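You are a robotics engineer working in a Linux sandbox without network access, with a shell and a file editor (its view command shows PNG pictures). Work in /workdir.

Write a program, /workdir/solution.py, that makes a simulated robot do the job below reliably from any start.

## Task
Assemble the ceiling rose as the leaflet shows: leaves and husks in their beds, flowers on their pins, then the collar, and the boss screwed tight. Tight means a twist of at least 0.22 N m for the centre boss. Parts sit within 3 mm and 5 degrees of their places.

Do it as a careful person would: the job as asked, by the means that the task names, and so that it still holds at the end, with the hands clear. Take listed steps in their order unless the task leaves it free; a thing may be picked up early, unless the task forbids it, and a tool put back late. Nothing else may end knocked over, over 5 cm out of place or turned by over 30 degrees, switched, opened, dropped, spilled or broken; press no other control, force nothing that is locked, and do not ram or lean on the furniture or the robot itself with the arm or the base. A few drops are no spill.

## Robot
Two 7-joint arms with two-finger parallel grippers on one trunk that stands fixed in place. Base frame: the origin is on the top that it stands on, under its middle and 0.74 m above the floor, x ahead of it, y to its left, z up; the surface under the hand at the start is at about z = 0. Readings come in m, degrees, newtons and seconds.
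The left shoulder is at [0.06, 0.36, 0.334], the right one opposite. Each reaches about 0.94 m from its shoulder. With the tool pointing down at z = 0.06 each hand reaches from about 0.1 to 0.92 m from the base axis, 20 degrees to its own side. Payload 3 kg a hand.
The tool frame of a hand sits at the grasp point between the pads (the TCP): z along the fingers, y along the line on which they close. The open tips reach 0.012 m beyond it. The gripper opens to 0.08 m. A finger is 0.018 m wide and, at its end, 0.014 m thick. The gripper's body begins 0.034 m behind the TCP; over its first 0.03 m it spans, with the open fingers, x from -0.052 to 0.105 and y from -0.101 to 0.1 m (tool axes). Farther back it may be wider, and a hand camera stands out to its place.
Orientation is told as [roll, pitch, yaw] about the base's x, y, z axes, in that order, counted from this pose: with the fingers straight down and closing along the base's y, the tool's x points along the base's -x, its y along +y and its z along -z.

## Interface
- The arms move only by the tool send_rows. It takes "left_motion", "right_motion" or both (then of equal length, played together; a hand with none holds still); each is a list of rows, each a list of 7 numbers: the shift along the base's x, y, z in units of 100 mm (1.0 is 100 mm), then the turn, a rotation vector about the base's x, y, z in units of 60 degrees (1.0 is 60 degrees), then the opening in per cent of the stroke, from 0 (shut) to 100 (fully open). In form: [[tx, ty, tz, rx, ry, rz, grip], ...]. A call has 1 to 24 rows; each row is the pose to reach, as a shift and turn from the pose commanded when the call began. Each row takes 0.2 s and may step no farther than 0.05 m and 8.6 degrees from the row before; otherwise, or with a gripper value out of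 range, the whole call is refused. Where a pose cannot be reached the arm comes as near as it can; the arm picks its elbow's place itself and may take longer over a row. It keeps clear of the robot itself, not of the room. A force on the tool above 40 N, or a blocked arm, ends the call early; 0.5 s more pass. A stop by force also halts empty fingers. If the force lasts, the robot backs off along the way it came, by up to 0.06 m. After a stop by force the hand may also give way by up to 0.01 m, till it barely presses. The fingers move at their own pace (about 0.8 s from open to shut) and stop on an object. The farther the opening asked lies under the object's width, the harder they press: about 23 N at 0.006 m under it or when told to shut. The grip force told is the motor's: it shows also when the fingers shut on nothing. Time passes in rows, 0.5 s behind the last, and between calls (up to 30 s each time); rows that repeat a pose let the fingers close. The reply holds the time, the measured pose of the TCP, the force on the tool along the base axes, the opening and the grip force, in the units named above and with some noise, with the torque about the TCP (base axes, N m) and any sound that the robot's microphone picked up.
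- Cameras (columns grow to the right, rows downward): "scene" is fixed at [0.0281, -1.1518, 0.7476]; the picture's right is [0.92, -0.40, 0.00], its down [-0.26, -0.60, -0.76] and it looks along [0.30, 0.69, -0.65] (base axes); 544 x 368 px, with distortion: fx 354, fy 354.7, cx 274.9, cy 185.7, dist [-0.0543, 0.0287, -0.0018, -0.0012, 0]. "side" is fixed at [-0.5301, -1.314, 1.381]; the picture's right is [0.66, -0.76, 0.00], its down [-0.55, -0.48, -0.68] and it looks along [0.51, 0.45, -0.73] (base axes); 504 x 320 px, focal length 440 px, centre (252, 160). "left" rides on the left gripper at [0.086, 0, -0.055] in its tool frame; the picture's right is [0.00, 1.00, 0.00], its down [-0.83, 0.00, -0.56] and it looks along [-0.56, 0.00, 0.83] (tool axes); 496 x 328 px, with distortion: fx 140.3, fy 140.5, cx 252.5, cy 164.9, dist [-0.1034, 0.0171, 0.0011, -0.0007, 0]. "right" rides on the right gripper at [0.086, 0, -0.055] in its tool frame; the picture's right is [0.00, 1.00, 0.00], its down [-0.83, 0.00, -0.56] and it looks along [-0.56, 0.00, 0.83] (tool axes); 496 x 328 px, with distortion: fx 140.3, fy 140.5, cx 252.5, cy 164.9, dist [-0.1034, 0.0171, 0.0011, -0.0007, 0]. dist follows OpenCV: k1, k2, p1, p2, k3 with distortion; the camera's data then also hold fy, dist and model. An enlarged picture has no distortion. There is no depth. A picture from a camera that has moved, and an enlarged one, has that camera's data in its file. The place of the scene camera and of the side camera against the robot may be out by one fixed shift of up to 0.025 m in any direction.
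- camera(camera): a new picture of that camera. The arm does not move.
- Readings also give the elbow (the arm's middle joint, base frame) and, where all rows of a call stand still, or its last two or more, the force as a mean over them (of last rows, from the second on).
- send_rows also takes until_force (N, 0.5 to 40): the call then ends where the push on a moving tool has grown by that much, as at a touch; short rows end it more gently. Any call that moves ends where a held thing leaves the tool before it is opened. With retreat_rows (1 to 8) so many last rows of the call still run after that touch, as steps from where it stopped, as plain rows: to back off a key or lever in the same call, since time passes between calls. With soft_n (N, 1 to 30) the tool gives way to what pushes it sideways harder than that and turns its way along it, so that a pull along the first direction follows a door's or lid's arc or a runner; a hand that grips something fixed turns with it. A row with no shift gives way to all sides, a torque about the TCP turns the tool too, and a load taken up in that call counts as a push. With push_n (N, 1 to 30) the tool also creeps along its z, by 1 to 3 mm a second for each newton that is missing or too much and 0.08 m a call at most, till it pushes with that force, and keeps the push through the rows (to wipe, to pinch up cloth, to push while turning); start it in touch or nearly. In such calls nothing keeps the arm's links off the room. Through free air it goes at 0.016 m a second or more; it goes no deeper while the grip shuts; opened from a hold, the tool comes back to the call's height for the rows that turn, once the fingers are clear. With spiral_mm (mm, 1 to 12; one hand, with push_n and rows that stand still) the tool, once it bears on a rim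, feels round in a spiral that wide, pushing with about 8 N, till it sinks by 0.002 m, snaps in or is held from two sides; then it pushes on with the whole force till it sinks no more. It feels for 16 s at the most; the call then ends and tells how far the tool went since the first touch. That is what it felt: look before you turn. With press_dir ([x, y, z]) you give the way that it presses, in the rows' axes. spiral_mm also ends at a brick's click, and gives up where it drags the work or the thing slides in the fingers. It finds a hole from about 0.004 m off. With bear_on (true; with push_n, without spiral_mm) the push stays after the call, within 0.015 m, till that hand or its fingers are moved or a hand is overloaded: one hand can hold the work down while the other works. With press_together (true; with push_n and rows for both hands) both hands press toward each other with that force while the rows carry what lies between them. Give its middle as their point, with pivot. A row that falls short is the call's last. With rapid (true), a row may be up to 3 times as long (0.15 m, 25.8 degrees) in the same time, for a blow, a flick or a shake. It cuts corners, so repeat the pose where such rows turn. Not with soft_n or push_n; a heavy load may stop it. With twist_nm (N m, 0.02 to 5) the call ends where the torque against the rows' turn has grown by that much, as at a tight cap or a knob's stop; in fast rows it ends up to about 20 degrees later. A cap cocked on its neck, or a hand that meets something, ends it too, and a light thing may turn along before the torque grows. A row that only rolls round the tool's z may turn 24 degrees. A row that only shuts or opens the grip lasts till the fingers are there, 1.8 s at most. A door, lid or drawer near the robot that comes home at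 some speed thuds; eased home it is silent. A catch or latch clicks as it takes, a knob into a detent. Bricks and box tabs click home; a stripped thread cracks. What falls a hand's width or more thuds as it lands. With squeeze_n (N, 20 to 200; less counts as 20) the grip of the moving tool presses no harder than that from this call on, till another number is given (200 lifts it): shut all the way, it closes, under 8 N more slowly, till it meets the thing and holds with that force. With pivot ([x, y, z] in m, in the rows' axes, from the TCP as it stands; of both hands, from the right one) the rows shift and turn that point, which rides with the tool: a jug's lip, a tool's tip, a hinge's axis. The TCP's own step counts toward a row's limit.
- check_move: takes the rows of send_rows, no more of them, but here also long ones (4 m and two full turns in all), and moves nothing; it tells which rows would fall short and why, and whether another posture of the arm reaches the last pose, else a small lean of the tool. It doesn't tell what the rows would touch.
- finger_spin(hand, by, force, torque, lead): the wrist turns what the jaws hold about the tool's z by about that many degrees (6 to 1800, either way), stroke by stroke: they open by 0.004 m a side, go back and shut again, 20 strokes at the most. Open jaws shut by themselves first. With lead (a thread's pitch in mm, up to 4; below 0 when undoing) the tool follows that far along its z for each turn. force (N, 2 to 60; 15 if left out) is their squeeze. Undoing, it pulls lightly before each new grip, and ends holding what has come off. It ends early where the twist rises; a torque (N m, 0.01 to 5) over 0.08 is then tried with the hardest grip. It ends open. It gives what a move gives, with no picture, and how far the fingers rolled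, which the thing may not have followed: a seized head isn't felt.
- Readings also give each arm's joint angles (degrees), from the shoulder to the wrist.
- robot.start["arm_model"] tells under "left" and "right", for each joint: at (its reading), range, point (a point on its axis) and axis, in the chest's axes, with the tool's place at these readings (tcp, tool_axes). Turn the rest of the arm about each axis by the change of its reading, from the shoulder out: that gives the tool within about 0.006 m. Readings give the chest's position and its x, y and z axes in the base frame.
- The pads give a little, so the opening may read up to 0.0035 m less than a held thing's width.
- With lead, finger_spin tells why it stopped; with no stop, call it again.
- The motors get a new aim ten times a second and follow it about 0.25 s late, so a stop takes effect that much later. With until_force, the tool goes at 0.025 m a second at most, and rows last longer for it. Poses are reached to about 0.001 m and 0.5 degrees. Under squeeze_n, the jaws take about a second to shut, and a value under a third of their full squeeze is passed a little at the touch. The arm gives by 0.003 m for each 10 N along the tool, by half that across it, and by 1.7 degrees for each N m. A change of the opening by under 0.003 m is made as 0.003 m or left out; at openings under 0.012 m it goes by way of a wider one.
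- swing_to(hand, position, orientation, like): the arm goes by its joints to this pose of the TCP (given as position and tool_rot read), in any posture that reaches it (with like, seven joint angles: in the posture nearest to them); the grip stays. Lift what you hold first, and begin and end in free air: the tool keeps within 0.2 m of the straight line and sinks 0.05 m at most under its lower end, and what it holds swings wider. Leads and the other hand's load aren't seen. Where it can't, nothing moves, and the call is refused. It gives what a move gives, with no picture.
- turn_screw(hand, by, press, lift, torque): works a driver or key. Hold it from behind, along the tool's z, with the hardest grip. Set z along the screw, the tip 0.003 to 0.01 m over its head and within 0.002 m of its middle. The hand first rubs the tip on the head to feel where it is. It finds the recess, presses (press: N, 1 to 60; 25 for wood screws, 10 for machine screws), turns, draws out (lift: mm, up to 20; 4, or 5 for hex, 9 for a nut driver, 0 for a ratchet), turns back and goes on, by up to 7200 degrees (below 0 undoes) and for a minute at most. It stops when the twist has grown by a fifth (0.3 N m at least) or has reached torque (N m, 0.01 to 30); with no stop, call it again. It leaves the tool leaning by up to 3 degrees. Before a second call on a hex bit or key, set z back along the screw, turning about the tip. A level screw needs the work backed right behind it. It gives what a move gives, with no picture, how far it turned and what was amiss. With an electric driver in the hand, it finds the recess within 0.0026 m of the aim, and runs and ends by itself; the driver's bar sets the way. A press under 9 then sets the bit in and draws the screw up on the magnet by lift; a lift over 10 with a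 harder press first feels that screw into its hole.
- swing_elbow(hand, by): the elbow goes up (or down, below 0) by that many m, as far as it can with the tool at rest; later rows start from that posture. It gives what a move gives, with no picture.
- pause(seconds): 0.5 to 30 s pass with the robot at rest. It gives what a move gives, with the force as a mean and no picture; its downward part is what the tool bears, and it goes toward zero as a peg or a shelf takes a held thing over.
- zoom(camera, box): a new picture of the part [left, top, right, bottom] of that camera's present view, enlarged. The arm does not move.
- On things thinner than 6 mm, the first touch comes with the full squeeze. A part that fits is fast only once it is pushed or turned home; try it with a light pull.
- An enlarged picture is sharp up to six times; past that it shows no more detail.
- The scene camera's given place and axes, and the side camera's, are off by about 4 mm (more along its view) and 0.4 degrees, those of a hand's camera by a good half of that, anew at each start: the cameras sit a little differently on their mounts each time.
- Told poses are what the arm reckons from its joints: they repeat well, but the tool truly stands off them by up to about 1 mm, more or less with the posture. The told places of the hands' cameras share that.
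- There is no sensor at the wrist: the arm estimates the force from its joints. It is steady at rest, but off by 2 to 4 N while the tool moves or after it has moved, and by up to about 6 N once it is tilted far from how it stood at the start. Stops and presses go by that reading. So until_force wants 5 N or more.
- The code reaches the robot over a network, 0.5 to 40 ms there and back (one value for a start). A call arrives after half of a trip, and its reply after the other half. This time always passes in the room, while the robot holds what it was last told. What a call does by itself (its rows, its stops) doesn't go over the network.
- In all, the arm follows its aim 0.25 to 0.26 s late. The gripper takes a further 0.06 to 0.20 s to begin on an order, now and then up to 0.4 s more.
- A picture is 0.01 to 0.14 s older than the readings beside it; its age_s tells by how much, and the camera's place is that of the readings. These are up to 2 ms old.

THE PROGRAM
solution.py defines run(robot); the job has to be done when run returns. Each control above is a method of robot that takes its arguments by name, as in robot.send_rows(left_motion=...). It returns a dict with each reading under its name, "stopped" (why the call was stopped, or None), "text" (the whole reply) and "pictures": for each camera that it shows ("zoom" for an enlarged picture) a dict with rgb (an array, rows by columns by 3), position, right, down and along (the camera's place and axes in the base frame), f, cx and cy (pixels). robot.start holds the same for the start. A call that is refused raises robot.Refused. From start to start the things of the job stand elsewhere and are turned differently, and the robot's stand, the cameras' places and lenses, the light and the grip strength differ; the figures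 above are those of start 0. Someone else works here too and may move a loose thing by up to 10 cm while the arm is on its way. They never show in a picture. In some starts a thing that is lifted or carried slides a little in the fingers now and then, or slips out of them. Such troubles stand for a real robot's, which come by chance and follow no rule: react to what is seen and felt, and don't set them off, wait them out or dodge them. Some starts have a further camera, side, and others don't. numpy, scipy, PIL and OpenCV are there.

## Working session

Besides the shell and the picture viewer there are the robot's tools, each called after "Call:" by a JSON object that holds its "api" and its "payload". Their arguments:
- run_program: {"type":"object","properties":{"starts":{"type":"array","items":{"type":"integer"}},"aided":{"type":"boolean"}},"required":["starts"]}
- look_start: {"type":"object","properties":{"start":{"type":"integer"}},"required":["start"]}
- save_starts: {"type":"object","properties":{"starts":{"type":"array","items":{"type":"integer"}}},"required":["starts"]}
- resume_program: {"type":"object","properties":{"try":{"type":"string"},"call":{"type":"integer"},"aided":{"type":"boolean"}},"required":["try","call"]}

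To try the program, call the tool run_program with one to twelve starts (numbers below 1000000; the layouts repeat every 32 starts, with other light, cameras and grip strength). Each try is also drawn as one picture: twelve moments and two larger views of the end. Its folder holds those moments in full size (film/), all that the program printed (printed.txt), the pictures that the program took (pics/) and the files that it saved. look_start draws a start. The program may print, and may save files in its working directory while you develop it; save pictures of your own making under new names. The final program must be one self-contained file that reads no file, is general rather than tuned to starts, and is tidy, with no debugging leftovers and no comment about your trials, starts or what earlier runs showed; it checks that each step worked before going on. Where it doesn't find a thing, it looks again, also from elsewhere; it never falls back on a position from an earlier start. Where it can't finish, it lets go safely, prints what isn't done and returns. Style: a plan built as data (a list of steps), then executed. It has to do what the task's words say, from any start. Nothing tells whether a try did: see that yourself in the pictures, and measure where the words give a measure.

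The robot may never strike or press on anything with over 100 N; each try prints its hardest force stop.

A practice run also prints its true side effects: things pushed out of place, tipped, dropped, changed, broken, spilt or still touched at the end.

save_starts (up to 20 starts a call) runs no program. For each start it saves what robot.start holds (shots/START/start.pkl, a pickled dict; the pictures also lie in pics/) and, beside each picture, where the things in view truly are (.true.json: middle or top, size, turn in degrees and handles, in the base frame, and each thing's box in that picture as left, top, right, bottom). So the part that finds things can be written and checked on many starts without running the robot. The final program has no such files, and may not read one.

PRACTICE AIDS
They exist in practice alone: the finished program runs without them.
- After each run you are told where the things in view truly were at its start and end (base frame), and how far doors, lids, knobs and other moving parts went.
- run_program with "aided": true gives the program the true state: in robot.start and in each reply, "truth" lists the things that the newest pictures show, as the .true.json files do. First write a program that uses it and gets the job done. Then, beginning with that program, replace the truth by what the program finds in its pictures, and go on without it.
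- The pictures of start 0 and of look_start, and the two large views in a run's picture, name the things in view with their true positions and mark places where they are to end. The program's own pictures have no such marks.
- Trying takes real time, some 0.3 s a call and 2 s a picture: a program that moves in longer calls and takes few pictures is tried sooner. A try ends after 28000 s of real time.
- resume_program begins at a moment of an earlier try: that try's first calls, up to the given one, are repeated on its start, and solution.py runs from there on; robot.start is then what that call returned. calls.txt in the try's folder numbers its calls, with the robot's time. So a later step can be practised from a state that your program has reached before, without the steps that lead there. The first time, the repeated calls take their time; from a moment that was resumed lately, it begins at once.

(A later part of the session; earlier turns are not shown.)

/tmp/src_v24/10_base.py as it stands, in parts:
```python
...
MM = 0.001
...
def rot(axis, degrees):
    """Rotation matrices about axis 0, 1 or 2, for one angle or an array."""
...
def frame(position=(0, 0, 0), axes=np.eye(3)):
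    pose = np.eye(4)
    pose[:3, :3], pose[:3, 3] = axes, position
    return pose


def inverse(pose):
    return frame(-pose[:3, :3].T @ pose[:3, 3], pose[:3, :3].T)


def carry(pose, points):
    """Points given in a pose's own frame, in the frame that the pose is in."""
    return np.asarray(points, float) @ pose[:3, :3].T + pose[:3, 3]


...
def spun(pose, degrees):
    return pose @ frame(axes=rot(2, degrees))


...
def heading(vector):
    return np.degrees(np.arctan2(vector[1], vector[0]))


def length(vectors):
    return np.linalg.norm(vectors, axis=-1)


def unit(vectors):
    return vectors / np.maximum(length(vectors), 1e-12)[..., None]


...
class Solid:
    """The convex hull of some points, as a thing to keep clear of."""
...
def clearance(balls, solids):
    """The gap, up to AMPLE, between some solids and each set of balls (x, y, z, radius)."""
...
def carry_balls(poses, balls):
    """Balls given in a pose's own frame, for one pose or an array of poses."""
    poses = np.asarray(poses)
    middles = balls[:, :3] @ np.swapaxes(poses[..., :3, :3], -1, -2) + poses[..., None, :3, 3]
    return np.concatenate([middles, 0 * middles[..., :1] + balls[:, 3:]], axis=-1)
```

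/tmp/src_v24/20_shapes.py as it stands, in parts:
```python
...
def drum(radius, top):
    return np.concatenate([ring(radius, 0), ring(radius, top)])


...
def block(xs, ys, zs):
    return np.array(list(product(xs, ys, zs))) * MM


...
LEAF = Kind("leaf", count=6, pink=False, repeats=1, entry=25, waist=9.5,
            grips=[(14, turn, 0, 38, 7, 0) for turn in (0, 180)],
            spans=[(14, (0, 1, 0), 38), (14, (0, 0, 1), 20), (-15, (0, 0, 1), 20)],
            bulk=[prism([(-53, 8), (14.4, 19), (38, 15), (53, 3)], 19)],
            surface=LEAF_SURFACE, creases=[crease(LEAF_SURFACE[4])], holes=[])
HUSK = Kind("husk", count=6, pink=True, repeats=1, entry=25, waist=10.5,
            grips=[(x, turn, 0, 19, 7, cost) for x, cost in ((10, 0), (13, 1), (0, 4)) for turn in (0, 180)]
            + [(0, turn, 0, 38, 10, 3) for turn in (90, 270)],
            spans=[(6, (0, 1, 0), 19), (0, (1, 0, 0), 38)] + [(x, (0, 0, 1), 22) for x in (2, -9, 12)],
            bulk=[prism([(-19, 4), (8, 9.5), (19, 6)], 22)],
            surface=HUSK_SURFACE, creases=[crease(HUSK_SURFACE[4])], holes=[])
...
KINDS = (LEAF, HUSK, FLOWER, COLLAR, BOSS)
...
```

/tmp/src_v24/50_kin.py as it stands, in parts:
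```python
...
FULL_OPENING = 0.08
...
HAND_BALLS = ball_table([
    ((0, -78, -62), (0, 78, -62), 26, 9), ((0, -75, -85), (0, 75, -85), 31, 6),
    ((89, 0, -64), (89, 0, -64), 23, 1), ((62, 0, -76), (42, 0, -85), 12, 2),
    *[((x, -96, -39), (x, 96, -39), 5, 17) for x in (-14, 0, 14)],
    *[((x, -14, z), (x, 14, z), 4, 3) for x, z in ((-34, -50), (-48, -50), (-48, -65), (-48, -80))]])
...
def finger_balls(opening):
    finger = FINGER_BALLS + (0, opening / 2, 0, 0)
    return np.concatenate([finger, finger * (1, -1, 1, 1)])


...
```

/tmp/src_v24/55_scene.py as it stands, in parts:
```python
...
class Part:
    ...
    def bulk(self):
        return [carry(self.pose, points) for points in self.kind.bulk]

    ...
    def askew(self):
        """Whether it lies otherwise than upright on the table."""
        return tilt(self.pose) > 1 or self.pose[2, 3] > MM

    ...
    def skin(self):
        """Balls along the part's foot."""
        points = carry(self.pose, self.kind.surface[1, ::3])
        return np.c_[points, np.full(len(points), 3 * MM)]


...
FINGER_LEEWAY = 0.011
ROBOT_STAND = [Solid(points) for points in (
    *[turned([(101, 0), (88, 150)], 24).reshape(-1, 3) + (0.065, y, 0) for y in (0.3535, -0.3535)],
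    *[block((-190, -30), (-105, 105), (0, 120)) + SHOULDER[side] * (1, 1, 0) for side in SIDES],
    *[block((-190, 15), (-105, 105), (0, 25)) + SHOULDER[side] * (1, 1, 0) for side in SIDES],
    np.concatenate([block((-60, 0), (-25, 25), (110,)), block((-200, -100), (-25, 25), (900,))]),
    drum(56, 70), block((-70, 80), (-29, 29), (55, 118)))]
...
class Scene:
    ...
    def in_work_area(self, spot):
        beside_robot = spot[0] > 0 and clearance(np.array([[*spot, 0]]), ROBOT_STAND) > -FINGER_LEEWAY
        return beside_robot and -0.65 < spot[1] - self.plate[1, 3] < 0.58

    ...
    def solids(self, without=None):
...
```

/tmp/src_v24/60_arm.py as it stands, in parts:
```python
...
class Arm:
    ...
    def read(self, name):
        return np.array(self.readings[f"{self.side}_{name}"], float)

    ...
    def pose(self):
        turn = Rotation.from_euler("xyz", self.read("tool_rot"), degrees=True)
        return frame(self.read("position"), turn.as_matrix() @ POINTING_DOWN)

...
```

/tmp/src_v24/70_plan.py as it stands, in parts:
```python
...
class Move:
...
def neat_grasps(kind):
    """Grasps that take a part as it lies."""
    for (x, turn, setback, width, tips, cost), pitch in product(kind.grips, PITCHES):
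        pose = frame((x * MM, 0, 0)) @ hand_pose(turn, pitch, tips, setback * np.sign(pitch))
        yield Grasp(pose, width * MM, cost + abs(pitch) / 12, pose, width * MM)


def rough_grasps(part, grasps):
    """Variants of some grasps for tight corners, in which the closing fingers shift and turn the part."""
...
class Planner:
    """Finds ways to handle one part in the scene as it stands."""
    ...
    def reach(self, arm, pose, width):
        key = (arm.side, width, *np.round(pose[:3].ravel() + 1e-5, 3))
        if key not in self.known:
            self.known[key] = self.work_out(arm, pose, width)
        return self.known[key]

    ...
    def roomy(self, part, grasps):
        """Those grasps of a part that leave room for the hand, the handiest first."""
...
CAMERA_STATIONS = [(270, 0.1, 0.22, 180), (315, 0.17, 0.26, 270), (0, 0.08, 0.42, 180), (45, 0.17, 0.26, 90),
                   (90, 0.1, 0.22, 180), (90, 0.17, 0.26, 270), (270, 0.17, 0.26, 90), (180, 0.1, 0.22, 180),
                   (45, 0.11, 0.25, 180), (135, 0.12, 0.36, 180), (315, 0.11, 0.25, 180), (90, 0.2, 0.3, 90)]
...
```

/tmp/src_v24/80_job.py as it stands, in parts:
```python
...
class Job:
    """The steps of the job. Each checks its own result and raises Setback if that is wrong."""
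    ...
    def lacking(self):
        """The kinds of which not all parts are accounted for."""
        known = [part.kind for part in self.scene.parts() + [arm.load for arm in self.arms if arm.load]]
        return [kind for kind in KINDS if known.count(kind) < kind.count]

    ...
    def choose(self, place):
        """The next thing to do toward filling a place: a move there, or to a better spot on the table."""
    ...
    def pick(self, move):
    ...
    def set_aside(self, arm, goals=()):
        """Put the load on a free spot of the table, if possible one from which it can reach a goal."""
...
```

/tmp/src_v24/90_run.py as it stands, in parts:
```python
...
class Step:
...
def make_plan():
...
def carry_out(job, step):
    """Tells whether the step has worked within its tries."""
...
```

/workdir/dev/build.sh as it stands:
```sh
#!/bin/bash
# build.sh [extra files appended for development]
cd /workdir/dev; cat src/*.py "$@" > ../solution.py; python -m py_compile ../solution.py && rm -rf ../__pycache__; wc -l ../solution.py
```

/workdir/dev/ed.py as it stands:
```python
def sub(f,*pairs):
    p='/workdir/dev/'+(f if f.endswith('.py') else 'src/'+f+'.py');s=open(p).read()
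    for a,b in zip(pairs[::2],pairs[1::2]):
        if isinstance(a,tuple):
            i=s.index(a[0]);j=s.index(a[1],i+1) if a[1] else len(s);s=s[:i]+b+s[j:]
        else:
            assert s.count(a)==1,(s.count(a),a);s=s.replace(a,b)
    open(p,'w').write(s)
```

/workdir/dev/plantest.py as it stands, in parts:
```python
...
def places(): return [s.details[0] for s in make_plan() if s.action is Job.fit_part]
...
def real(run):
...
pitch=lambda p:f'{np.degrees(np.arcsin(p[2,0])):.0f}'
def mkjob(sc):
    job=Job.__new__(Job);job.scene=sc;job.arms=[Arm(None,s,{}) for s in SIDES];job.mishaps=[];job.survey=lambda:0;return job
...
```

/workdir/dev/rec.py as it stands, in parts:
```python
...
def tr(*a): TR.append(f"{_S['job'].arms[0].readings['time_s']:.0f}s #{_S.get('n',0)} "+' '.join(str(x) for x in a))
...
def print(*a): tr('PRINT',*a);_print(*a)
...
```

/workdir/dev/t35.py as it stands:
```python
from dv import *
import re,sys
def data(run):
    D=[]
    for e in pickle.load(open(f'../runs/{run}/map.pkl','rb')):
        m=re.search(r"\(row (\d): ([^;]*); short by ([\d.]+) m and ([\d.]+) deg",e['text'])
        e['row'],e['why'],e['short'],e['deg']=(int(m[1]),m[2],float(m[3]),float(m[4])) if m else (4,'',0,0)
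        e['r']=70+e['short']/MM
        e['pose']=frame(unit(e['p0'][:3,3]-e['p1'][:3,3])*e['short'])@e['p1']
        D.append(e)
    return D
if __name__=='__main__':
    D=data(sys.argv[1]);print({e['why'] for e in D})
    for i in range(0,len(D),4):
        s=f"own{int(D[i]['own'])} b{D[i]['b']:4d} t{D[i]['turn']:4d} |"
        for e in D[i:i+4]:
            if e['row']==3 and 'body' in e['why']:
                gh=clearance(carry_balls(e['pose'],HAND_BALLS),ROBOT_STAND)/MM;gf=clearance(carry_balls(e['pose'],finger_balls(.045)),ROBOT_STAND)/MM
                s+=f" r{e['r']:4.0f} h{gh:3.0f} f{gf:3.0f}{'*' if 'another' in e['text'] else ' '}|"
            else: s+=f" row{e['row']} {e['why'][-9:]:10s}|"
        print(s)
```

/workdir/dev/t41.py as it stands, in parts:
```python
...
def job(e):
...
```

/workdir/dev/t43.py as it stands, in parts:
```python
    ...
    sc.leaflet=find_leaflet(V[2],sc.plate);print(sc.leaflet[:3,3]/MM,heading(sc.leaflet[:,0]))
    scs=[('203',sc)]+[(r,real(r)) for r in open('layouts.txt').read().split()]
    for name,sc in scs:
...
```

```bash
cd /workdir/dev; export OMP_NUM_THREADS=1; python - <<'E'
from ed import sub
sub('20_shapes','''grips=[(14, turn, 0, 38, 7, 0) for turn in (0, 180)],''','''grips=[(x, turn, 0, width, tips, cost) for turn in (0, 180)
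                   for x, width, tips, cost in ((14, 38, 7, 0), (10, 38, 3, 0), (0, 38, 3, 2), (-48, 19, 3, 14))],''')
sub('70_plan',('def rough_grasps','def releases'),'''def rough_grasps(part, grasps):
    """Variants of some grasps for tight corners, in which the closing fingers shift and turn the part.

    A part that they turn also slides toward their tips, so they reach that much farther.
    """
    turns = range(-45, 46, 15) if part.kind.repeats == 1 or part.askew() else (-10, 0, 10)
    corners, up = part.kind.corners + (0, 0, part.kind.waist * MM), part.pose[2, :3]
    for grasp, shift, turn in product(grasps, range(-24, 25, 6), turns):
        axes = Rotation.from_rotvec(turn * up, degrees=True).as_matrix() @ grasp.onset[:3, :3]
        slide = np.cross(up, np.cross(axes[:, 2], up)) * abs(turn) / 3 * (part.kind is LEAF)
        onset = frame(grasp.onset[:3, 3] + (shift * axes[:, 1] + slide) * MM, axes)
        seen = carry(inverse(onset), corners)
        span = 2 * abs(seen[length(seen[:, ::2]) < 0.04, 1]).max()
        if span < FULL_OPENING - 6 * MM:
            yield replace(grasp, cost=grasp.cost + abs(shift) / 6 + (turn / 15) ** 2, onset=onset, span=span)


''','''        grasps = iter(sorted(grasps, key=lambda grasp: grasp.cost))
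''','''        grasps, own = iter(sorted(grasps, key=lambda grasp: grasp.cost)), [Solid(points) for points in part.bulk()]
''','''            gaps = np.minimum(clearance(hands, self.solids), clearance(hands, ROBOT_STAND) + FINGER_LEEWAY)
            yield''','''            gaps = np.min([clearance(hands, self.solids), clearance(hands, ROBOT_STAND) + FINGER_LEEWAY,
                           clearance(hands[:, :len(HAND_BALLS)], own)], axis=0)
            yield''')
sub('80_job','''        for bearing, distance, height, turn in CAMERA_STATIONS:
            eye = plate[:3, 3] + rot(2, bearing) @ (distance, 0, height)
''','''        for farther, (bearing, distance, height, turn) in product((0, 0.04, 0.08), CAMERA_STATIONS):
            eye = plate[:3, 3] + rot(2, bearing) @ (distance + farther, 0, height)
''')
E
cat > t44.py <<'E'
from plantest import *
for k in KINDS:
    own=[Solid(p) for p in k.bulk]
    print(k.name,sorted({(round(g.pose[0,3]/MM) if k.repeats==1 else 0,pitch(g.pose),round(float(clearance(carry_balls(g.pose,HAND_BALLS),own))/MM,1)) for g in neat_grasps(k) if clearance(carry_balls(g.pose,HAND_BALLS),own)<=0}))
def desc(m):
    return f"{m.arm.side} x {m.grasp.pose[0,3]/MM:.0f} z {m.grasp.pose[2,3]/MM:.0f} pitch {pitch(m.grasp.pose)} turn {heading(m.grasp.onset[:,1])-heading(m.grasp.pose[:,1]):.0f} d {((m.grasp.onset-m.grasp.pose)[:2,3]/MM).round()} gcost {m.grasp.cost:.1f} pick {m.pick.cost:.1f} cost {m.cost:.1f} goal {m.goal[:3,3]/MM}"
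for xy,yaw in [((.183,.455),133),((.067,.466),171),((.075,.458),182),((.1638,.4664),133)]:
    sc=real('017_start40');sc.loose=[p for p in sc.loose if p.kind is not LEAF]+[Part(LEAF,frame((*xy,0),rot(2,yaw)))];job=mkjob(sc);t=time.time()
    try: print(xy,desc(job.choose(places()[0])),f'{time.time()-t:.0f}s')
    except Setback: print(xy,'NO',f'{time.time()-t:.0f}s')
E
python t44.py
```

```text
leaf [(-47, '-30', -9.8), (-46, '42', -0.4), (-46, '52', -12.9), (-46, '60', -11.5), (-2, '60', -0.1), (2, '60', -0.1), (8, '52', -1.8), (8, '60', -4.5), (12, '52', -0.1), (12, '60', -6.9), (12, '60', -0.1)]
husk []
flower []
collar []
boss []
(0.183, 0.455) left x 12 z 21 pitch 52 turn 45 d [8. 8.] gcost 13.3 pick 3.1 cost 18.4 goal [200.   -55.23   0.  ] 5s
(0.067, 0.466) NO 1s
(0.075, 0.458) left x -50 z 17 pitch 52 turn 15 d [ 5. -5.] gcost 20.3 pick 10.7 cost 33.1 goal [320.   464.77   0.  ] 11s
(0.1638, 0.4664) left x 16 z 21 pitch 52 turn -30 d [-10.  -1.] gcost 9.3 pick 3.4 cost 14.9 goal [200.   -55.23   0.  ] 4s
```

```bash
cd /workdir/dev; export OMP_NUM_THREADS=1; python - <<'E'
from ed import sub
sub('20_shapes','((14, 38, 7, 0), (10, 38, 3, 0), (0, 38, 3, 2), (-48, 19, 3, 14))','((14, 38, 3, 0), (14, 38, 7, 1), (0, 38, 3, 2), (-48, 19, 3, 14))')
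sub('70_plan','clearance(hands[:, :len(HAND_BALLS)], own)]','clearance(hands[:, :len(HAND_BALLS)], own) + MM]')
E
cat > t45.py <<'E'
from plantest import *
sc=real('017_start40');part=Part(LEAF,frame((.067,.466,0),rot(2,171)));sc.loose=[part];job=mkjob(sc)
out=[]
for g in rough_grasps(part,neat_grasps(LEAF)):
    P=part.pose@g.onset
    f=[float(clearance(carry_balls(P,finger_balls(g.span+.006)),[S]))/MM for S in ROBOT_STAND];h=float(clearance(carry_balls(P,HAND_BALLS),ROBOT_STAND))/MM
    out.append((min(min(f)+11,h),min(f),np.argmin(f),h,round(g.pose[0,3]/MM),pitch(g.pose),round(heading(g.onset[:,1])-heading(g.pose[:,1])),g.span/MM,Planner(sc,part,[]).reach(job.arms[0],P,g.span) is not None if min(min(f)+11,h)>-3 else None))
for o in sorted(out,reverse=True)[:12]: print(np.array(o[:4]).round(1),o[4:])
E
python t45.py; python t44.py | tail -4; cat exp14.py | head -50; cat t37.py | head -60
```

```text
[ -3.7 -14.7   0.   -0.9] (-50, '52', 30, np.float64(64.51317449577733), None)
[ -4.  -15.    0.    2.8] (-50, '60', 30, np.float64(64.31813787033305), None)
[ -6.  -14.1   0.   -6. ] (-50, '42', 30, np.float64(64.810374863897), None)
[ -6.2 -14.1   0.   -6.2] (-50, '42', 30, np.float64(52.810374863896996), None)
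[ -6.3 -17.2   0.   -6.3] (-50, '42', 30, np.float64(61.31051056759559), None)
[ -6.7 -17.7   0.   -1. ] (-50, '52', 30, np.float64(61.63258206631167), None)
[ -7.2 -18.2   0.    2.7] (-50, '60', 30, np.float64(61.82761869175596), None)
[ -9.7 -20.7   0.   -1.2] (-50, '52', 30, np.float64(73.63258206631168), None)
[ -9.9 -20.9   0.    2.5] (-50, '60', 30, np.float64(73.82761869175597), None)
[-11.  -20.5   0.  -11. ] (-50, '42', 30, np.float64(73.3105105675956), None)
[-12.3 -12.4   0.  -12.3] (-50, '60', 15, np.float64(64.6255715481414), None)
[-12.8 -12.9   0.  -12.8] (-49, '30', 30, np.float64(65.23320137979414), None)
(0.183, 0.455) left x 12 z 17 pitch 52 turn 45 d [8. 8.] gcost 13.3 pick 3.9 cost 19.8 goal [200.   -55.23   0.  ] 6s
(0.067, 0.466) NO 1s
(0.075, 0.458) left x -50 z 17 pitch 52 turn 15 d [ 5. -5.] gcost 20.3 pick 10.7 cost 33.1 goal [320.   464.77   0.  ] 12s
(0.1638, 0.4664) left x 16 z 21 pitch 52 turn -30 d [-10.  -1.] gcost 10.3 pick 3.4 cost 15.9 goal [200.   -55.23   0.  ] 6s
def _run(robot):
    job=Job(robot);job.lift_hands();job.locate_plate();job.locate_leaflet();out=[]
    def rows(arm,way,op):
        s=arm.pose
        return {arm.side+'_motion':[np.r_[(p[:3,3]-s[:3,3])*10,Rotation.from_matrix(p[:3,:3]@s[:3,:3].T).as_rotvec(degrees=True)/60,op].tolist() for p in way]}
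    arm=job.arms[int(job.scene.plate[1,3]<.15)]
    try:
      for own in (False,True):
        side=arm.side if own else arm.other
        foot=SHOULDER[side]*(1,1,0);sgn=1 if side=='right' else -1
        for bearing in ((0,45,90,-45,-90) if own else (0,30,60,90)):
            for turn in ((150,180,210,0,90,270) if own else range(0,360,45)):
                b=bearing*sgn;spot=foot+rot(2,b)@(0.3 if own else 0.26,0,0)
                js=postures(arm.side,frame(spot+(0,0,.2))@hand_pose(b+turn,0,3.5))
                js=js[np.min(arm.room(js,job.scene.solids()),axis=0)>.02] if len(js) else js
                if not len(js): continue
                try: job.go(arm,js[strain(js).argmin()])
                except Setback: continue
                for pitch in (-30,0,30,60):
                    p0=frame(spot)@hand_pose(b+turn,pitch,3.5);p1=frame(foot+rot(2,b)@(0.07,0,0))@hand_pose(b+turn,pitch,3.5)
                    t=robot._r.check_move(**rows(arm,[raised(p0,.2),p0,p1],56))['text']
                    out.append(dict(side=arm.side,own=own,b=b,turn=turn,pitch=pitch,p0=p0,p1=p1,q=arm.read('joint angles'),oq=arm.readings[arm.other+'_joint angles'],text=t))
    finally: pickle.dump(out,open('map.pkl','wb'));print(arm.side,len(out))
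from t35 import *
from scipy.optimize import least_squares
D=[e for r in ('026_start12','026_start24') for e in data(r) if e['row']==3 and 'body' in e['why'] and e['deg']<1]
def gaps(e,p):
    side=e['side'] if e['own'] else SIDES[1-SIDES.index(e['side'])]
    S=[Solid(np.concatenate([ring(p[2],0,32),ring(p[3],150,32)])+np.array([p[0],np.sign(SHOULDER[side][1])*p[1],0])*MM)]
    return clearance(carry_balls(e['pose'],HAND_BALLS),S)/MM,clearance(carry_balls(e['pose'],finger_balls(.045)),S)/MM
def res(p): return np.array([min(g[0],g[1]+p[4]) for g in (gaps(e,p) for e in D)])
p=least_squares(res,[65,354,97,95,6],loss='cauchy',f_scale=2,diff_step=1e-2).x;print(p)
for p in (p,[65,353,98,88,6]):
    r=res(p);print(np.percentile(r,[0,5,25,50,75,90]).round(1))
    for key in sorted({(e['turn'],e['pitch']) for e in D}):
        x=[round(v) for e,v in zip(D,r) if (e['turn'],e['pitch'])==key];print(key,min(x),max(x),end='; ')
    print()
```

```bash
cd /workdir/dev; export OMP_NUM_THREADS=1; python - <<'E'
from ed import sub
sub('70_plan',('    corners, up = part.kind.corners','        if span < FULL_OPENING'),'''    points, up = part.kind.surface.reshape(-1, 3), part.pose[2, :3]
    for grasp, turn in product(grasps, turns):
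        axes = Rotation.from_rotvec(turn * up, degrees=True).as_matrix() @ grasp.onset[:3, :3]
        ahead = unit(np.cross(up, axes[:, 1]))
        middle = grasp.onset[:3, 3] + ahead * (ahead @ axes[:, 2]) * abs(turn) / 3 * MM * (part.kind is LEAF)
        across = (points[abs((points - middle) @ ahead) < 0.022] - middle) @ axes[:, 1]
        for shift in range(-24, 25, 4):
            span = 2 * abs(across - shift * MM).max()
            if span < FULL_OPENING - 6 * MM:
                yield replace(grasp, cost=grasp.cost + abs(shift) / 6 + (turn / 15) ** 2,
                              onset=frame(middle + shift * MM * axes[:, 1], axes), span=span)
''',('        if span < FULL_OPENING - 6 * MM:\n            yield replace(grasp, cost=grasp.cost + abs(shift) / 6 + (turn / 15) ** 2, onset','\n\ndef releases'),'',
'A part that they turn','A leaf that they turn')
E
sed -n '/^def rough_grasps/,/^def releases/p' src/70_plan.py; python t45.py; python t44.py | tail -4
```

```text
def rough_grasps(part, grasps):
    """Variants of some grasps for tight corners, in which the closing fingers shift and turn the part.

    A leaf that they turn also slides toward their tips, so they reach that much farther.
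    """
    turns = range(-45, 46, 15) if part.kind.repeats == 1 or part.askew() else (-10, 0, 10)
    points, up = part.kind.surface.reshape(-1, 3), part.pose[2, :3]
    for grasp, turn in product(grasps, turns):
        axes = Rotation.from_rotvec(turn * up, degrees=True).as_matrix() @ grasp.onset[:3, :3]
        ahead = unit(np.cross(up, axes[:, 1]))
        middle = grasp.onset[:3, 3] + ahead * (ahead @ axes[:, 2]) * abs(turn) / 3 * MM * (part.kind is LEAF)
        across = (points[abs((points - middle) @ ahead) < 0.022] - middle) @ axes[:, 1]
        for shift in range(-24, 25, 4):
            span = 2 * abs(across - shift * MM).max()
            if span < FULL_OPENING - 6 * MM:
                yield replace(grasp, cost=grasp.cost + abs(shift) / 6 + (turn / 15) ** 2,
                              onset=frame(middle + shift * MM * axes[:, 1], axes), span=span)


def releases(load):
[ -0.2 -11.2   0.    2.1] (-49, '-30', 45, np.float64(64.19274528917192), False)
[ -2.1 -13.1   0.    1.9] (-49, '-30', 45, np.float64(69.81368311827084), False)
[-3.  -8.5  0.  -3. ] (-49, '-20', 45, np.float64(64.75128842889843), False)
[ -3.7 -14.7   0.   -0.9] (-50, '52', 30, np.float64(64.51317449577732), None)
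[ -3.7 -14.7   0.   -1. ] (-50, '52', 30, np.float64(56.51317449577733), None)
[ -3.7 -14.7   0.   -1.1] (-50, '52', 30, np.float64(48.51317449577733), None)
[ -4.  -15.    0.    2.8] (-50, '60', 30, np.float64(64.31813787033303), None)
[ -4.  -15.    0.    2.7] (-50, '60', 30, np.float64(56.31813787033304), None)
[ -4.  -15.    0.    2.6] (-50, '60', 30, np.float64(48.31813787033304), None)
[ -5.2 -16.2   0.   -1.2] (-50, '52', 30, np.float64(44.44229534849607), None)
[-5.2 -9.2  0.  -5.2] (-49, '-20', 45, np.float64(61.47696538549232), None)
[ -5.5 -16.5   0.    4.4] (-50, '52', 45, np.float64(70.61012949597266), None)
(0.183, 0.455) left x 16 z 21 pitch 52 turn -30 d [-11.  -3.] gcost 10.7 pick 8.0 cost 20.1 goal [320.   464.77   0.  ] 23s
(0.067, 0.466) NO 1s
(0.075, 0.458) left x -50 z 17 pitch 52 turn 15 d [ 5. -3.] gcost 20.0 pick 10.6 cost 32.7 goal [320.   464.77   0.  ] 15s
(0.1638, 0.4664) left x 16 z 21 pitch 52 turn -30 d [-9.  0.] gcost 10.0 pick 4.3 cost 16.4 goal [200.   -55.23   0.  ] 4s
```

```bash
cd /workdir/dev; export OMP_NUM_THREADS=1; cat > t46.py <<'E'
# how often is a part that was shifted by up to 10 cm beyond the planner?
from plantest import *
rng=np.random.default_rng(int(sys.argv[1]));R=open('layouts.txt').read().split();t0=time.time();n=0
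FEET=[Solid(np.concatenate([drum(72,100),block((-150,10),(-92,92),(0,100))])+(0.06,y,0)) for y in (.36,-.36)]+[Solid(drum(48,100))]
while time.time()-t0<float(sys.argv[2]):
    r=rng.choice(R);sc=real(r);p=sc.loose[rng.integers(len(sc.loose))]
    sc.loose=[o for o in sc.loose if KINDS.index(o.kind)>KINDS.index(p.kind)]
    p=Part(p.kind,frame(rot(2,rng.uniform(0,360))@(rng.uniform(.03,.1),0,0))@spun(p.pose,rng.uniform(-30,30)))
    sk=p.skin()+(0,0,.008,0)
    if clearance(sk,sc.solids()[1:]+FEET)<0: continue
    sc.loose.append(p);job=mkjob(sc);t=time.time();n+=1
    pl=[q for q in places() if q.kind is p.kind];pl=pl[rng.integers(len(pl))]
    try:
        m=job.choose(pl);s=f'cost {m.cost:.0f} turn {heading(m.grasp.onset[:,1])-heading(m.grasp.pose[:,1]):.0f} x {m.grasp.pose[0,3]/MM:.0f}' if m.cost>20 or m.grasp.onset is not m.grasp.pose else None
    except Setback: s='NO'
    if not sc.in_work_area(p.middle()): s=f'{s} OUTSIDE'
    if s: print(r,p.kind.name,(p.pose[:2,3]/MM).round(),round(heading(p.pose[:,0])),'plate',(sc.plate[:2,3]/MM).round(),'gap',[round(float(clearance(sk,S))/MM) for S in (sc.solids(without=p)[1:],FEET)],s,f'{time.time()-t:.0f}s',flush=True)
print('n',n)
E
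python t46.py 1 480 > /tmp/a1.txt & python t46.py 2 480 > /tmp/a2.txt; wait; cat /tmp/a1.txt /tmp/a2.txt
```

```text
017_start48 husk [ 420. -372.] -179 plate [ 322. -224.] gap [4, 25] cost 8 turn -345 x 0 1s
018_start20 leaf [445. 695.] -173 plate [343. 185.] gap [20, 25] cost 17 turn 45 x 14 4s
025_start12 leaf [267. 352.] 32 plate [341. 190.] gap [1, 25] NO 1s
022_start25 leaf [249. 242.] 25 plate [328.  75.] gap [7, 25] cost 24 turn -15 x -48 19s
022_start30 flower [77.  4.] 126 plate [355.  99.] gap [25, 9] cost 28 turn -10 x 3 21s
025_start100 leaf [  47. -203.] -49 plate [ 346. -340.] gap [25, 21] cost 15 turn -30 x 13 22s
025_start24 leaf [402. 273.] 1 plate [334. 102.] gap [4, 25] cost 8 turn 15 x 14 2s
022_start23 husk [ 167. -379.] 36 plate [356. -15.] gap [25, 21] cost 19 turn -15 x 14 3s
025_start58 husk [ 639. -303.] -146 plate [355. -65.] gap [11, 25] NO 1s
022_start23 leaf [231. 358.] 71 plate [356. -15.] gap [25, 25] cost 9 turn -15 x 16 6s
025_start100 leaf [674. -26.] -158 plate [ 346. -340.] gap [2, 25] NO 1s
025_start102 leaf [678. 224.] -117 plate [ 286. -103.] gap [23, 25] cost 13 turn -30 x 15 2s
n 455
021_start14 leaf [ 240. -250.] -161 plate [ 332. -399.] gap [1, 25] cost 16 turn -45 x 13 4s
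018_start22 husk [ 159. -404.] 47 plate [ 349. -104.] gap [25, 25] cost 23 turn 0 x -0 4s
018_start17 leaf [639. 441.] -83 plate [355.  84.] gap [25, 25] cost 9 turn 15 x 14 2s
017_start59 flower [ 169. -391.] 123 plate [355. -15.] gap [25, 23] cost 20 turn 0 x -3 18s
025_start32 flower [  21. -478.] 32 plate [ 334. -403.] gap [25, 6] cost 25 turn 0 x -0 23s
022_start30 husk [ 151. -299.] -16 plate [355.  99.] gap [25, 21] cost 19 turn 15 x 14 4s
025_start12 flower [ 70. -17.] -146 plate [341. 190.] gap [25, 5] NO 11s
025_start107 husk [ 666. -666.] 178 plate [ 323. -420.] gap [25, 25] cost 23 turn 45 x 15 5s
025_start107 leaf [ 574. -150.] -169 plate [ 323. -420.] gap [15, 25] NO 1s
025_start10 husk [ 627. -676.] -175 plate [ 322. -411.] gap [25, 25] cost 10 turn -15 x 0 1s
025_start35 leaf [145. 431.] -38 plate [331.  50.] gap [25, 20] NO 1s
025_start103 husk [ 632. -615.] -1 plate [ 332. -335.] gap [25, 25] cost 11 turn -345 x 0 1s
025_start12 flower [ 83. -13.] -106 plate [341. 190.] gap [25, 18] cost 23 turn 0 x -3 19s
025_start102 leaf [622. 159.] -140 plate [ 286. -103.] gap [25, 25] cost 9 turn 30 x 14 1s
022_start30 leaf [539. 326.] -179 plate [355.  99.] gap [9, 25] cost 8 turn -15 x 14 1s
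018_start13 leaf [226. 436.] -81 plate [356.  86.] gap [25, 25] cost 10 turn -15 x 12 18s
n 452
```

```bash
cd /workdir/dev; export OMP_NUM_THREADS=1; cat > exp16.py <<'E'
def _run(robot):
    job=Job(robot)
    for s in make_plan()[:7]: carry_out(job,s)
    rng=np.random.default_rng(int(robot.start['pictures']['left']['rgb'].sum()));sc=job.scene;n=0
    for _ in range(300):
        if n>=18: break
        kind=[LEAF,LEAF,LEAF,HUSK][rng.integers(4)]
        ps=[p for p in sc.loose if p.kind is kind and not p.askew() and .27<p.pose[0,3]<.52]
        if not ps: continue
        part=ps[rng.integers(len(ps))];pl=Planner(sc,part,job.mishaps)
        G=list(neat_grasps(kind));g=G[rng.integers(len(G))];stem=g.pose[0,3]<-.03;pitch=abs(np.degrees(np.arcsin(g.pose[2,0])))
        if not stem and pitch<25: continue
        turn=lambda g:round((heading(g.onset[:,1])-heading(g.pose[:,1])+180)%360-180)
        G=[h for h in rough_grasps(part,[g]) if (abs(turn(h))<=15 if stem else abs(turn(h))>=30)]
        G=list(pl.roomy(part,[G[rng.integers(len(G))]])) if G else []
        rs=[(pl.reach(a,part.pose@G[0].onset,G[0].span),a) for a in job.arms] if G else []
        rs=[r for r in rs if r[0]]
        if not rs: continue
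        r,arm=min(rs,key=lambda r:r[0].cost);g=G[0];n+=1
        tr('TRIAL',kind.name,'x',round(g.pose[0,3]/MM),'z',round(g.pose[2,3]/MM),'pitch',round(np.degrees(np.arcsin(g.pose[2,0]))),'pointing',round(g.pose[0,2],1),'turn',turn(g),'span',round(g.span/MM),'w',round(g.width/MM))
        try:
            job.pick(Move(arm,part,g,None,r,0));job.set_aside(arm)
        except Setback as e:
            tr('PRINT',e)
            if isinstance(e,Lost): job.trail=e.spot
            carry_out(job,Step('put',Job.put_down))
            if job.lacking(): carry_out(job,Step('seek',Job.seek))
E
./build.sh rec.py exp16.py
```

```text
2077 ../solution.py
```

Call:
{"api": "run_program", "payload": {"starts": [203,205,202,209], "aided": true}}

```text
start 203: the program ran to its end; ended at 740 s after 438 calls; force stops 0; side effects: none; picture: runs/034_start203/film.png
truly, at the start (base frame, m): rose backplate middle [0.324, -0.42, 0.041], turned -82.0 degrees; long plaster leaf middle [0.33, -0.199, 0.01], turned -8.0 degrees; small plaster husk middle [0.582, -0.715, 0.011], turned 155.0 degrees; plaster flower middle [0.376, -0.71, 0.008], turned -127.0 degrees; long plaster leaf middle [0.265, 0.017, 0.01], turned -97.0 degrees; small plaster husk middle [0.521, -0.796, 0.011], turned -92.0 degrees; plaster flower middle [0.212, -0.893, 0.008], turned -44.0 degrees; long plaster leaf middle [0.387, -0.093, 0.01], turned -18.0 degrees; small plaster husk middle [0.337, -0.945, 0.011], turned -48.0 degrees; plaster flower middle [0.592, -0.655, 0.008], turned 69.0 degrees; long plaster leaf middle [0.555, -0.088, 0.01], turned 169.0 degrees; small plaster husk middle [0.395, -0.648, 0.011], turned 145.0 degrees; plaster flower middle [0.132, -0.65,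 0.008], turned -21.0 degrees; long plaster leaf middle [0.366, 0.042, 0.01], turned -135.0 degrees; small plaster husk middle [0.481, -0.659, 0.011], turned 81.0 degrees; plaster flower middle [0.43, -0.916, 0.008], turned 18.0 degrees
truly, at the end (base frame, m): rose backplate middle [0.324, -0.42, 0.041], turned -82.0 degrees; long plaster leaf middle [0.24, -0.157, 0.01], turned 96.0 degrees; small plaster husk middle [0.582, -0.715, 0.011], turned 155.0 degrees; plaster flower middle [0.376, -0.71, 0.008], turned -127.0 degrees; long plaster leaf middle [0.265, 0.017, 0.01], turned -97.0 degrees; small plaster husk middle [0.521, -0.796, 0.011], turned -92.0 degrees; plaster flower middle [0.212, -0.893, 0.008], turned -44.0 degrees; long plaster leaf middle [0.36, -0.1, 0.01], turned 30.0 degrees; small plaster husk middle [0.441, -0.22, 0.011], turned 88.0 degrees; plaster flower middle [0.592, -0.655, 0.008], turned 69.0 degrees; long plaster leaf middle [0.555, -0.088, 0.01], turned 169.0 degrees; small plaster husk middle [0.395, -0.648, 0.011], turned 145.0 degrees; plaster flower middle [0.132, -0.65, 0.008], turned -21.0 degrees; long plaster leaf middle [0.442, 0.019, 0.01], turned 120.0 degrees; small plaster husk middle [0.481, -0.659, 0.011], turned 81.0 degrees; plaster flower middle [0.43, -0.916, 0.008], turned 18.0 degrees

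start 205: the program ran to its end; ended at 714 s after 450 calls; force stops 0; side effects: none; picture: runs/034_start205/film.png
truly, at the start (base frame, m): rose backplate middle [0.355, 0.085, 0.041], turned -90.0 degrees; long plaster leaf middle [0.341, 0.29, 0.01], turned 14.0 degrees; small plaster husk middle [0.411, -0.127, 0.011], turned -163.0 degrees; plaster flower middle [0.487, -0.215, 0.008], turned -150.0 degrees; long plaster leaf middle [0.336, 0.377, 0.01], turned 169.0 degrees; small plaster husk middle [0.252, -0.171, 0.011], turned 164.0 degrees; plaster flower middle [0.471, -0.129, 0.008], turned -70.0 degrees; long plaster leaf middle [0.545, 0.535, 0.01], turned 174.0 degrees; small plaster husk middle [0.169, -0.192, 0.011], turned -127.0 degrees; plaster flower middle [0.263, -0.331, 0.008], turned 144.0 degrees; long plaster leaf middle [0.148, 0.23, 0.01], turned -86.0 degrees; small plaster husk middle [0.339, -0.119, 0.011], turned 117.0 degrees; plaster flower middle [0.57, -0.251, 0.008], turned 124.0 degrees; long plaster leaf middle [0.294, 0.491, 0.01], turned -99.0 degrees; small plaster husk middle [0.169, -0.263, 0.011], turned 40.0 degrees; plaster flower middle [0.159, -0.095, 0.008], turned 43.0 degrees
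truly, at the end (base frame, m): rose backplate middle [0.355, 0.085, 0.041], turned -90.0 degrees; long plaster leaf middle [0.601, -0.395, 0.01], turned -90.0 degrees; small plaster husk middle [0.411, -0.127, 0.011], turned -163.0 degrees; plaster flower middle [0.487, -0.215, 0.008], turned -150.0 degrees; long plaster leaf middle [0.404, 0.368, 0.01], turned 1.0 degrees; small plaster husk middle [0.252, -0.171, 0.011], turned 164.0 degrees; plaster flower middle [0.471, -0.129, 0.008], turned -70.0 degrees; long plaster leaf middle [0.545, 0.535, 0.01], turned 174.0 degrees; small plaster husk middle [0.169, -0.192, 0.011], turned -127.0 degrees; plaster flower middle [0.263, -0.331, 0.008], turned 144.0 degrees; long plaster leaf middle [0.148, 0.23, 0.01], turned -86.0 degrees; small plaster husk middle [0.281, -0.121, 0.011], turned 106.0 degrees; plaster flower middle [0.57, -0.251, 0.008], turned 124.0 degrees; long plaster leaf middle [0.36, 0.485, 0.01], turned 30.0 degrees; small plaster husk middle [0.169, -0.263, 0.011], turned 40.0 degrees; plaster flower middle [0.159, -0.095, 0.008], turned 43.0 degrees

start 202: the program ran to its end; ended at 827 s after 506 calls; force stops 0; side effects: none; picture: runs/034_start202/film.png
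truly, at the start (base frame, m): rose backplate middle [0.321, -0.41, 0.041], turned -91.0 degrees; long plaster leaf middle [0.153, -0.17, 0.01], turned -111.0 degrees; small plaster husk middle [0.295, -0.671, 0.011], turned 164.0 degrees; plaster flower middle [0.127, -0.656, 0.008], turned -104.0 degrees; long plaster leaf middle [0.294, -0.182, 0.01], turned -104.0 degrees; small plaster husk middle [0.49, -0.611, 0.011], turned -96.0 degrees; plaster flower middle [0.344, -0.817, 0.008], turned 135.0 degrees; long plaster leaf middle [0.292, -0.003, 0.01], turned -106.0 degrees; small plaster husk middle [0.6, -0.775, 0.011], turned 166.0 degrees; plaster flower middle [0.376, -0.629, 0.008], turned 144.0 degrees; long plaster leaf middle [0.445, -0.2, 0.01], turned 0.0 degrees; small plaster husk middle [0.183, -0.77, 0.011], turned -82.0 degrees; plaster flower middle [0.487, -0.703, 0.008], turned 158.0 degrees; long plaster leaf middle [0.49, -0.136, 0.01], turned -173.0 degrees; small plaster husk middle [0.573, -0.695, 0.011], turned 171.0 degrees; plaster flower middle [0.44, -0.611, 0.008], turned -68.0 degrees
truly, at the end (base frame, m): rose backplate middle [0.321, -0.41, 0.041], turned -91.0 degrees; long plaster leaf middle [0.153, -0.17, 0.01], turned -111.0 degrees; small plaster husk middle [0.295, -0.671, 0.011], turned 164.0 degrees; plaster flower middle [0.127, -0.656, 0.008], turned -104.0 degrees; long plaster leaf middle [0.315, -0.127, 0.01], turned 159.0 degrees; small plaster husk middle [0.49, -0.611, 0.011], turned -96.0 degrees; plaster flower middle [0.344, -0.817, 0.008], turned 135.0 degrees; long plaster leaf middle [0.238, -0.013, 0.01], turned 153.0 degrees; small plaster husk middle [0.6, -0.775, 0.011], turned 166.0 degrees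; plaster flower middle [0.376, -0.629, 0.008], turned 144.0 degrees; long plaster leaf middle [0.599, -0.011, 0.01], turned 30.0 degrees; small plaster husk middle [0.183, -0.77, 0.011], turned -82.0 degrees; plaster flower middle [0.487, -0.703, 0.008], turned 158.0 degrees; long plaster leaf middle [0.441, -0.17, 0.01], turned -150.0 degrees; small plaster husk middle [0.573, -0.695, 0.011], turned 171.0 degrees; plaster flower middle [0.44, -0.611, 0.008], turned -68.0 degrees

start 209: the program ran to its end; ended at 819 s after 512 calls; force stops 0; side effects: rose leaf0 is still touched; picture: runs/034_start209/film.png
truly, at the start (base frame, m): rose backplate middle [0.355, 0.085, 0.041], turned -90.0 degrees; long plaster leaf middle [0.285, 0.31, 0.01], turned 1.0 degrees; small plaster husk middle [0.248, -0.39, 0.011], turned 54.0 degrees; plaster flower middle [0.268, -0.118, 0.008], turned -174.0 degrees; long plaster leaf middle [0.277, 0.376, 0.01], turned 3.0 degrees; small plaster husk middle [0.485, -0.13, 0.011], turned 100.0 degrees; plaster flower middle [0.268, -0.183, 0.008], turned 133.0 degrees; long plaster leaf middle [0.264, 0.53, 0.01], turned 131.0 degrees; small plaster husk middle [0.508, -0.325, 0.011], turned 124.0 degrees; plaster flower middle [0.594, -0.402, 0.008], turned 72.0 degrees; long plaster leaf middle [0.438, 0.321, 0.01], turned -11.0 degrees; small plaster husk middle [0.342, -0.144, 0.011], turned 49.0 degrees; plaster flower middle [0.146, -0.049, 0.008], turned 74.0 degrees; long plaster leaf middle [0.431, 0.503, 0.01], turned -174.0 degrees; small plaster husk middle [0.587, -0.186, 0.011], turned 139.0 degrees; plaster flower middle [0.429, -0.13, 0.008], turned -47.0 degrees
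truly, at the end (base frame, m): rose backplate middle [0.355, 0.085, 0.041], turned -90.0 degrees; long plaster leaf middle [0.307, 0.308, 0.115], turned 11.0 degrees; small plaster husk middle [0.248, -0.39, 0.011], turned 54.0 degrees; plaster flower middle [0.268, -0.118, 0.008], turned -174.0 degrees; long plaster leaf middle [0.238, 0.406, 0.01], turned 125.0 degrees; small plaster husk middle [0.485, -0.13, 0.011], turned 100.0 degrees; plaster flower middle [0.268, -0.183, 0.008], turned 133.0 degrees; long plaster leaf middle [0.264, 0.53, 0.01], turned 131.0 degrees; small plaster husk middle [0.508, -0.325, 0.011], turned 124.0 degrees; plaster flower middle [0.594, -0.402, 0.008], turned 72.0 degrees; long plaster leaf middle [0.401, -0.436, 0.01], turned 0.0 degrees; small plaster husk middle [0.342, -0.144, 0.011], turned 49.0 degrees; plaster flower middle [0.146, -0.049, 0.008], turned 74.0 degrees; long plaster leaf middle [0.399, 0.406, 0.01], turned 30.0 degrees; small plaster husk middle [0.587, -0.186, 0.011], turned 139.0 degrees; plaster flower middle [0.429, -0.13, 0.008], turned -47.0 degrees
put: there is no room to put a leaf down
put: there is no room to put a leaf down
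put: there is no room to put a leaf down
```

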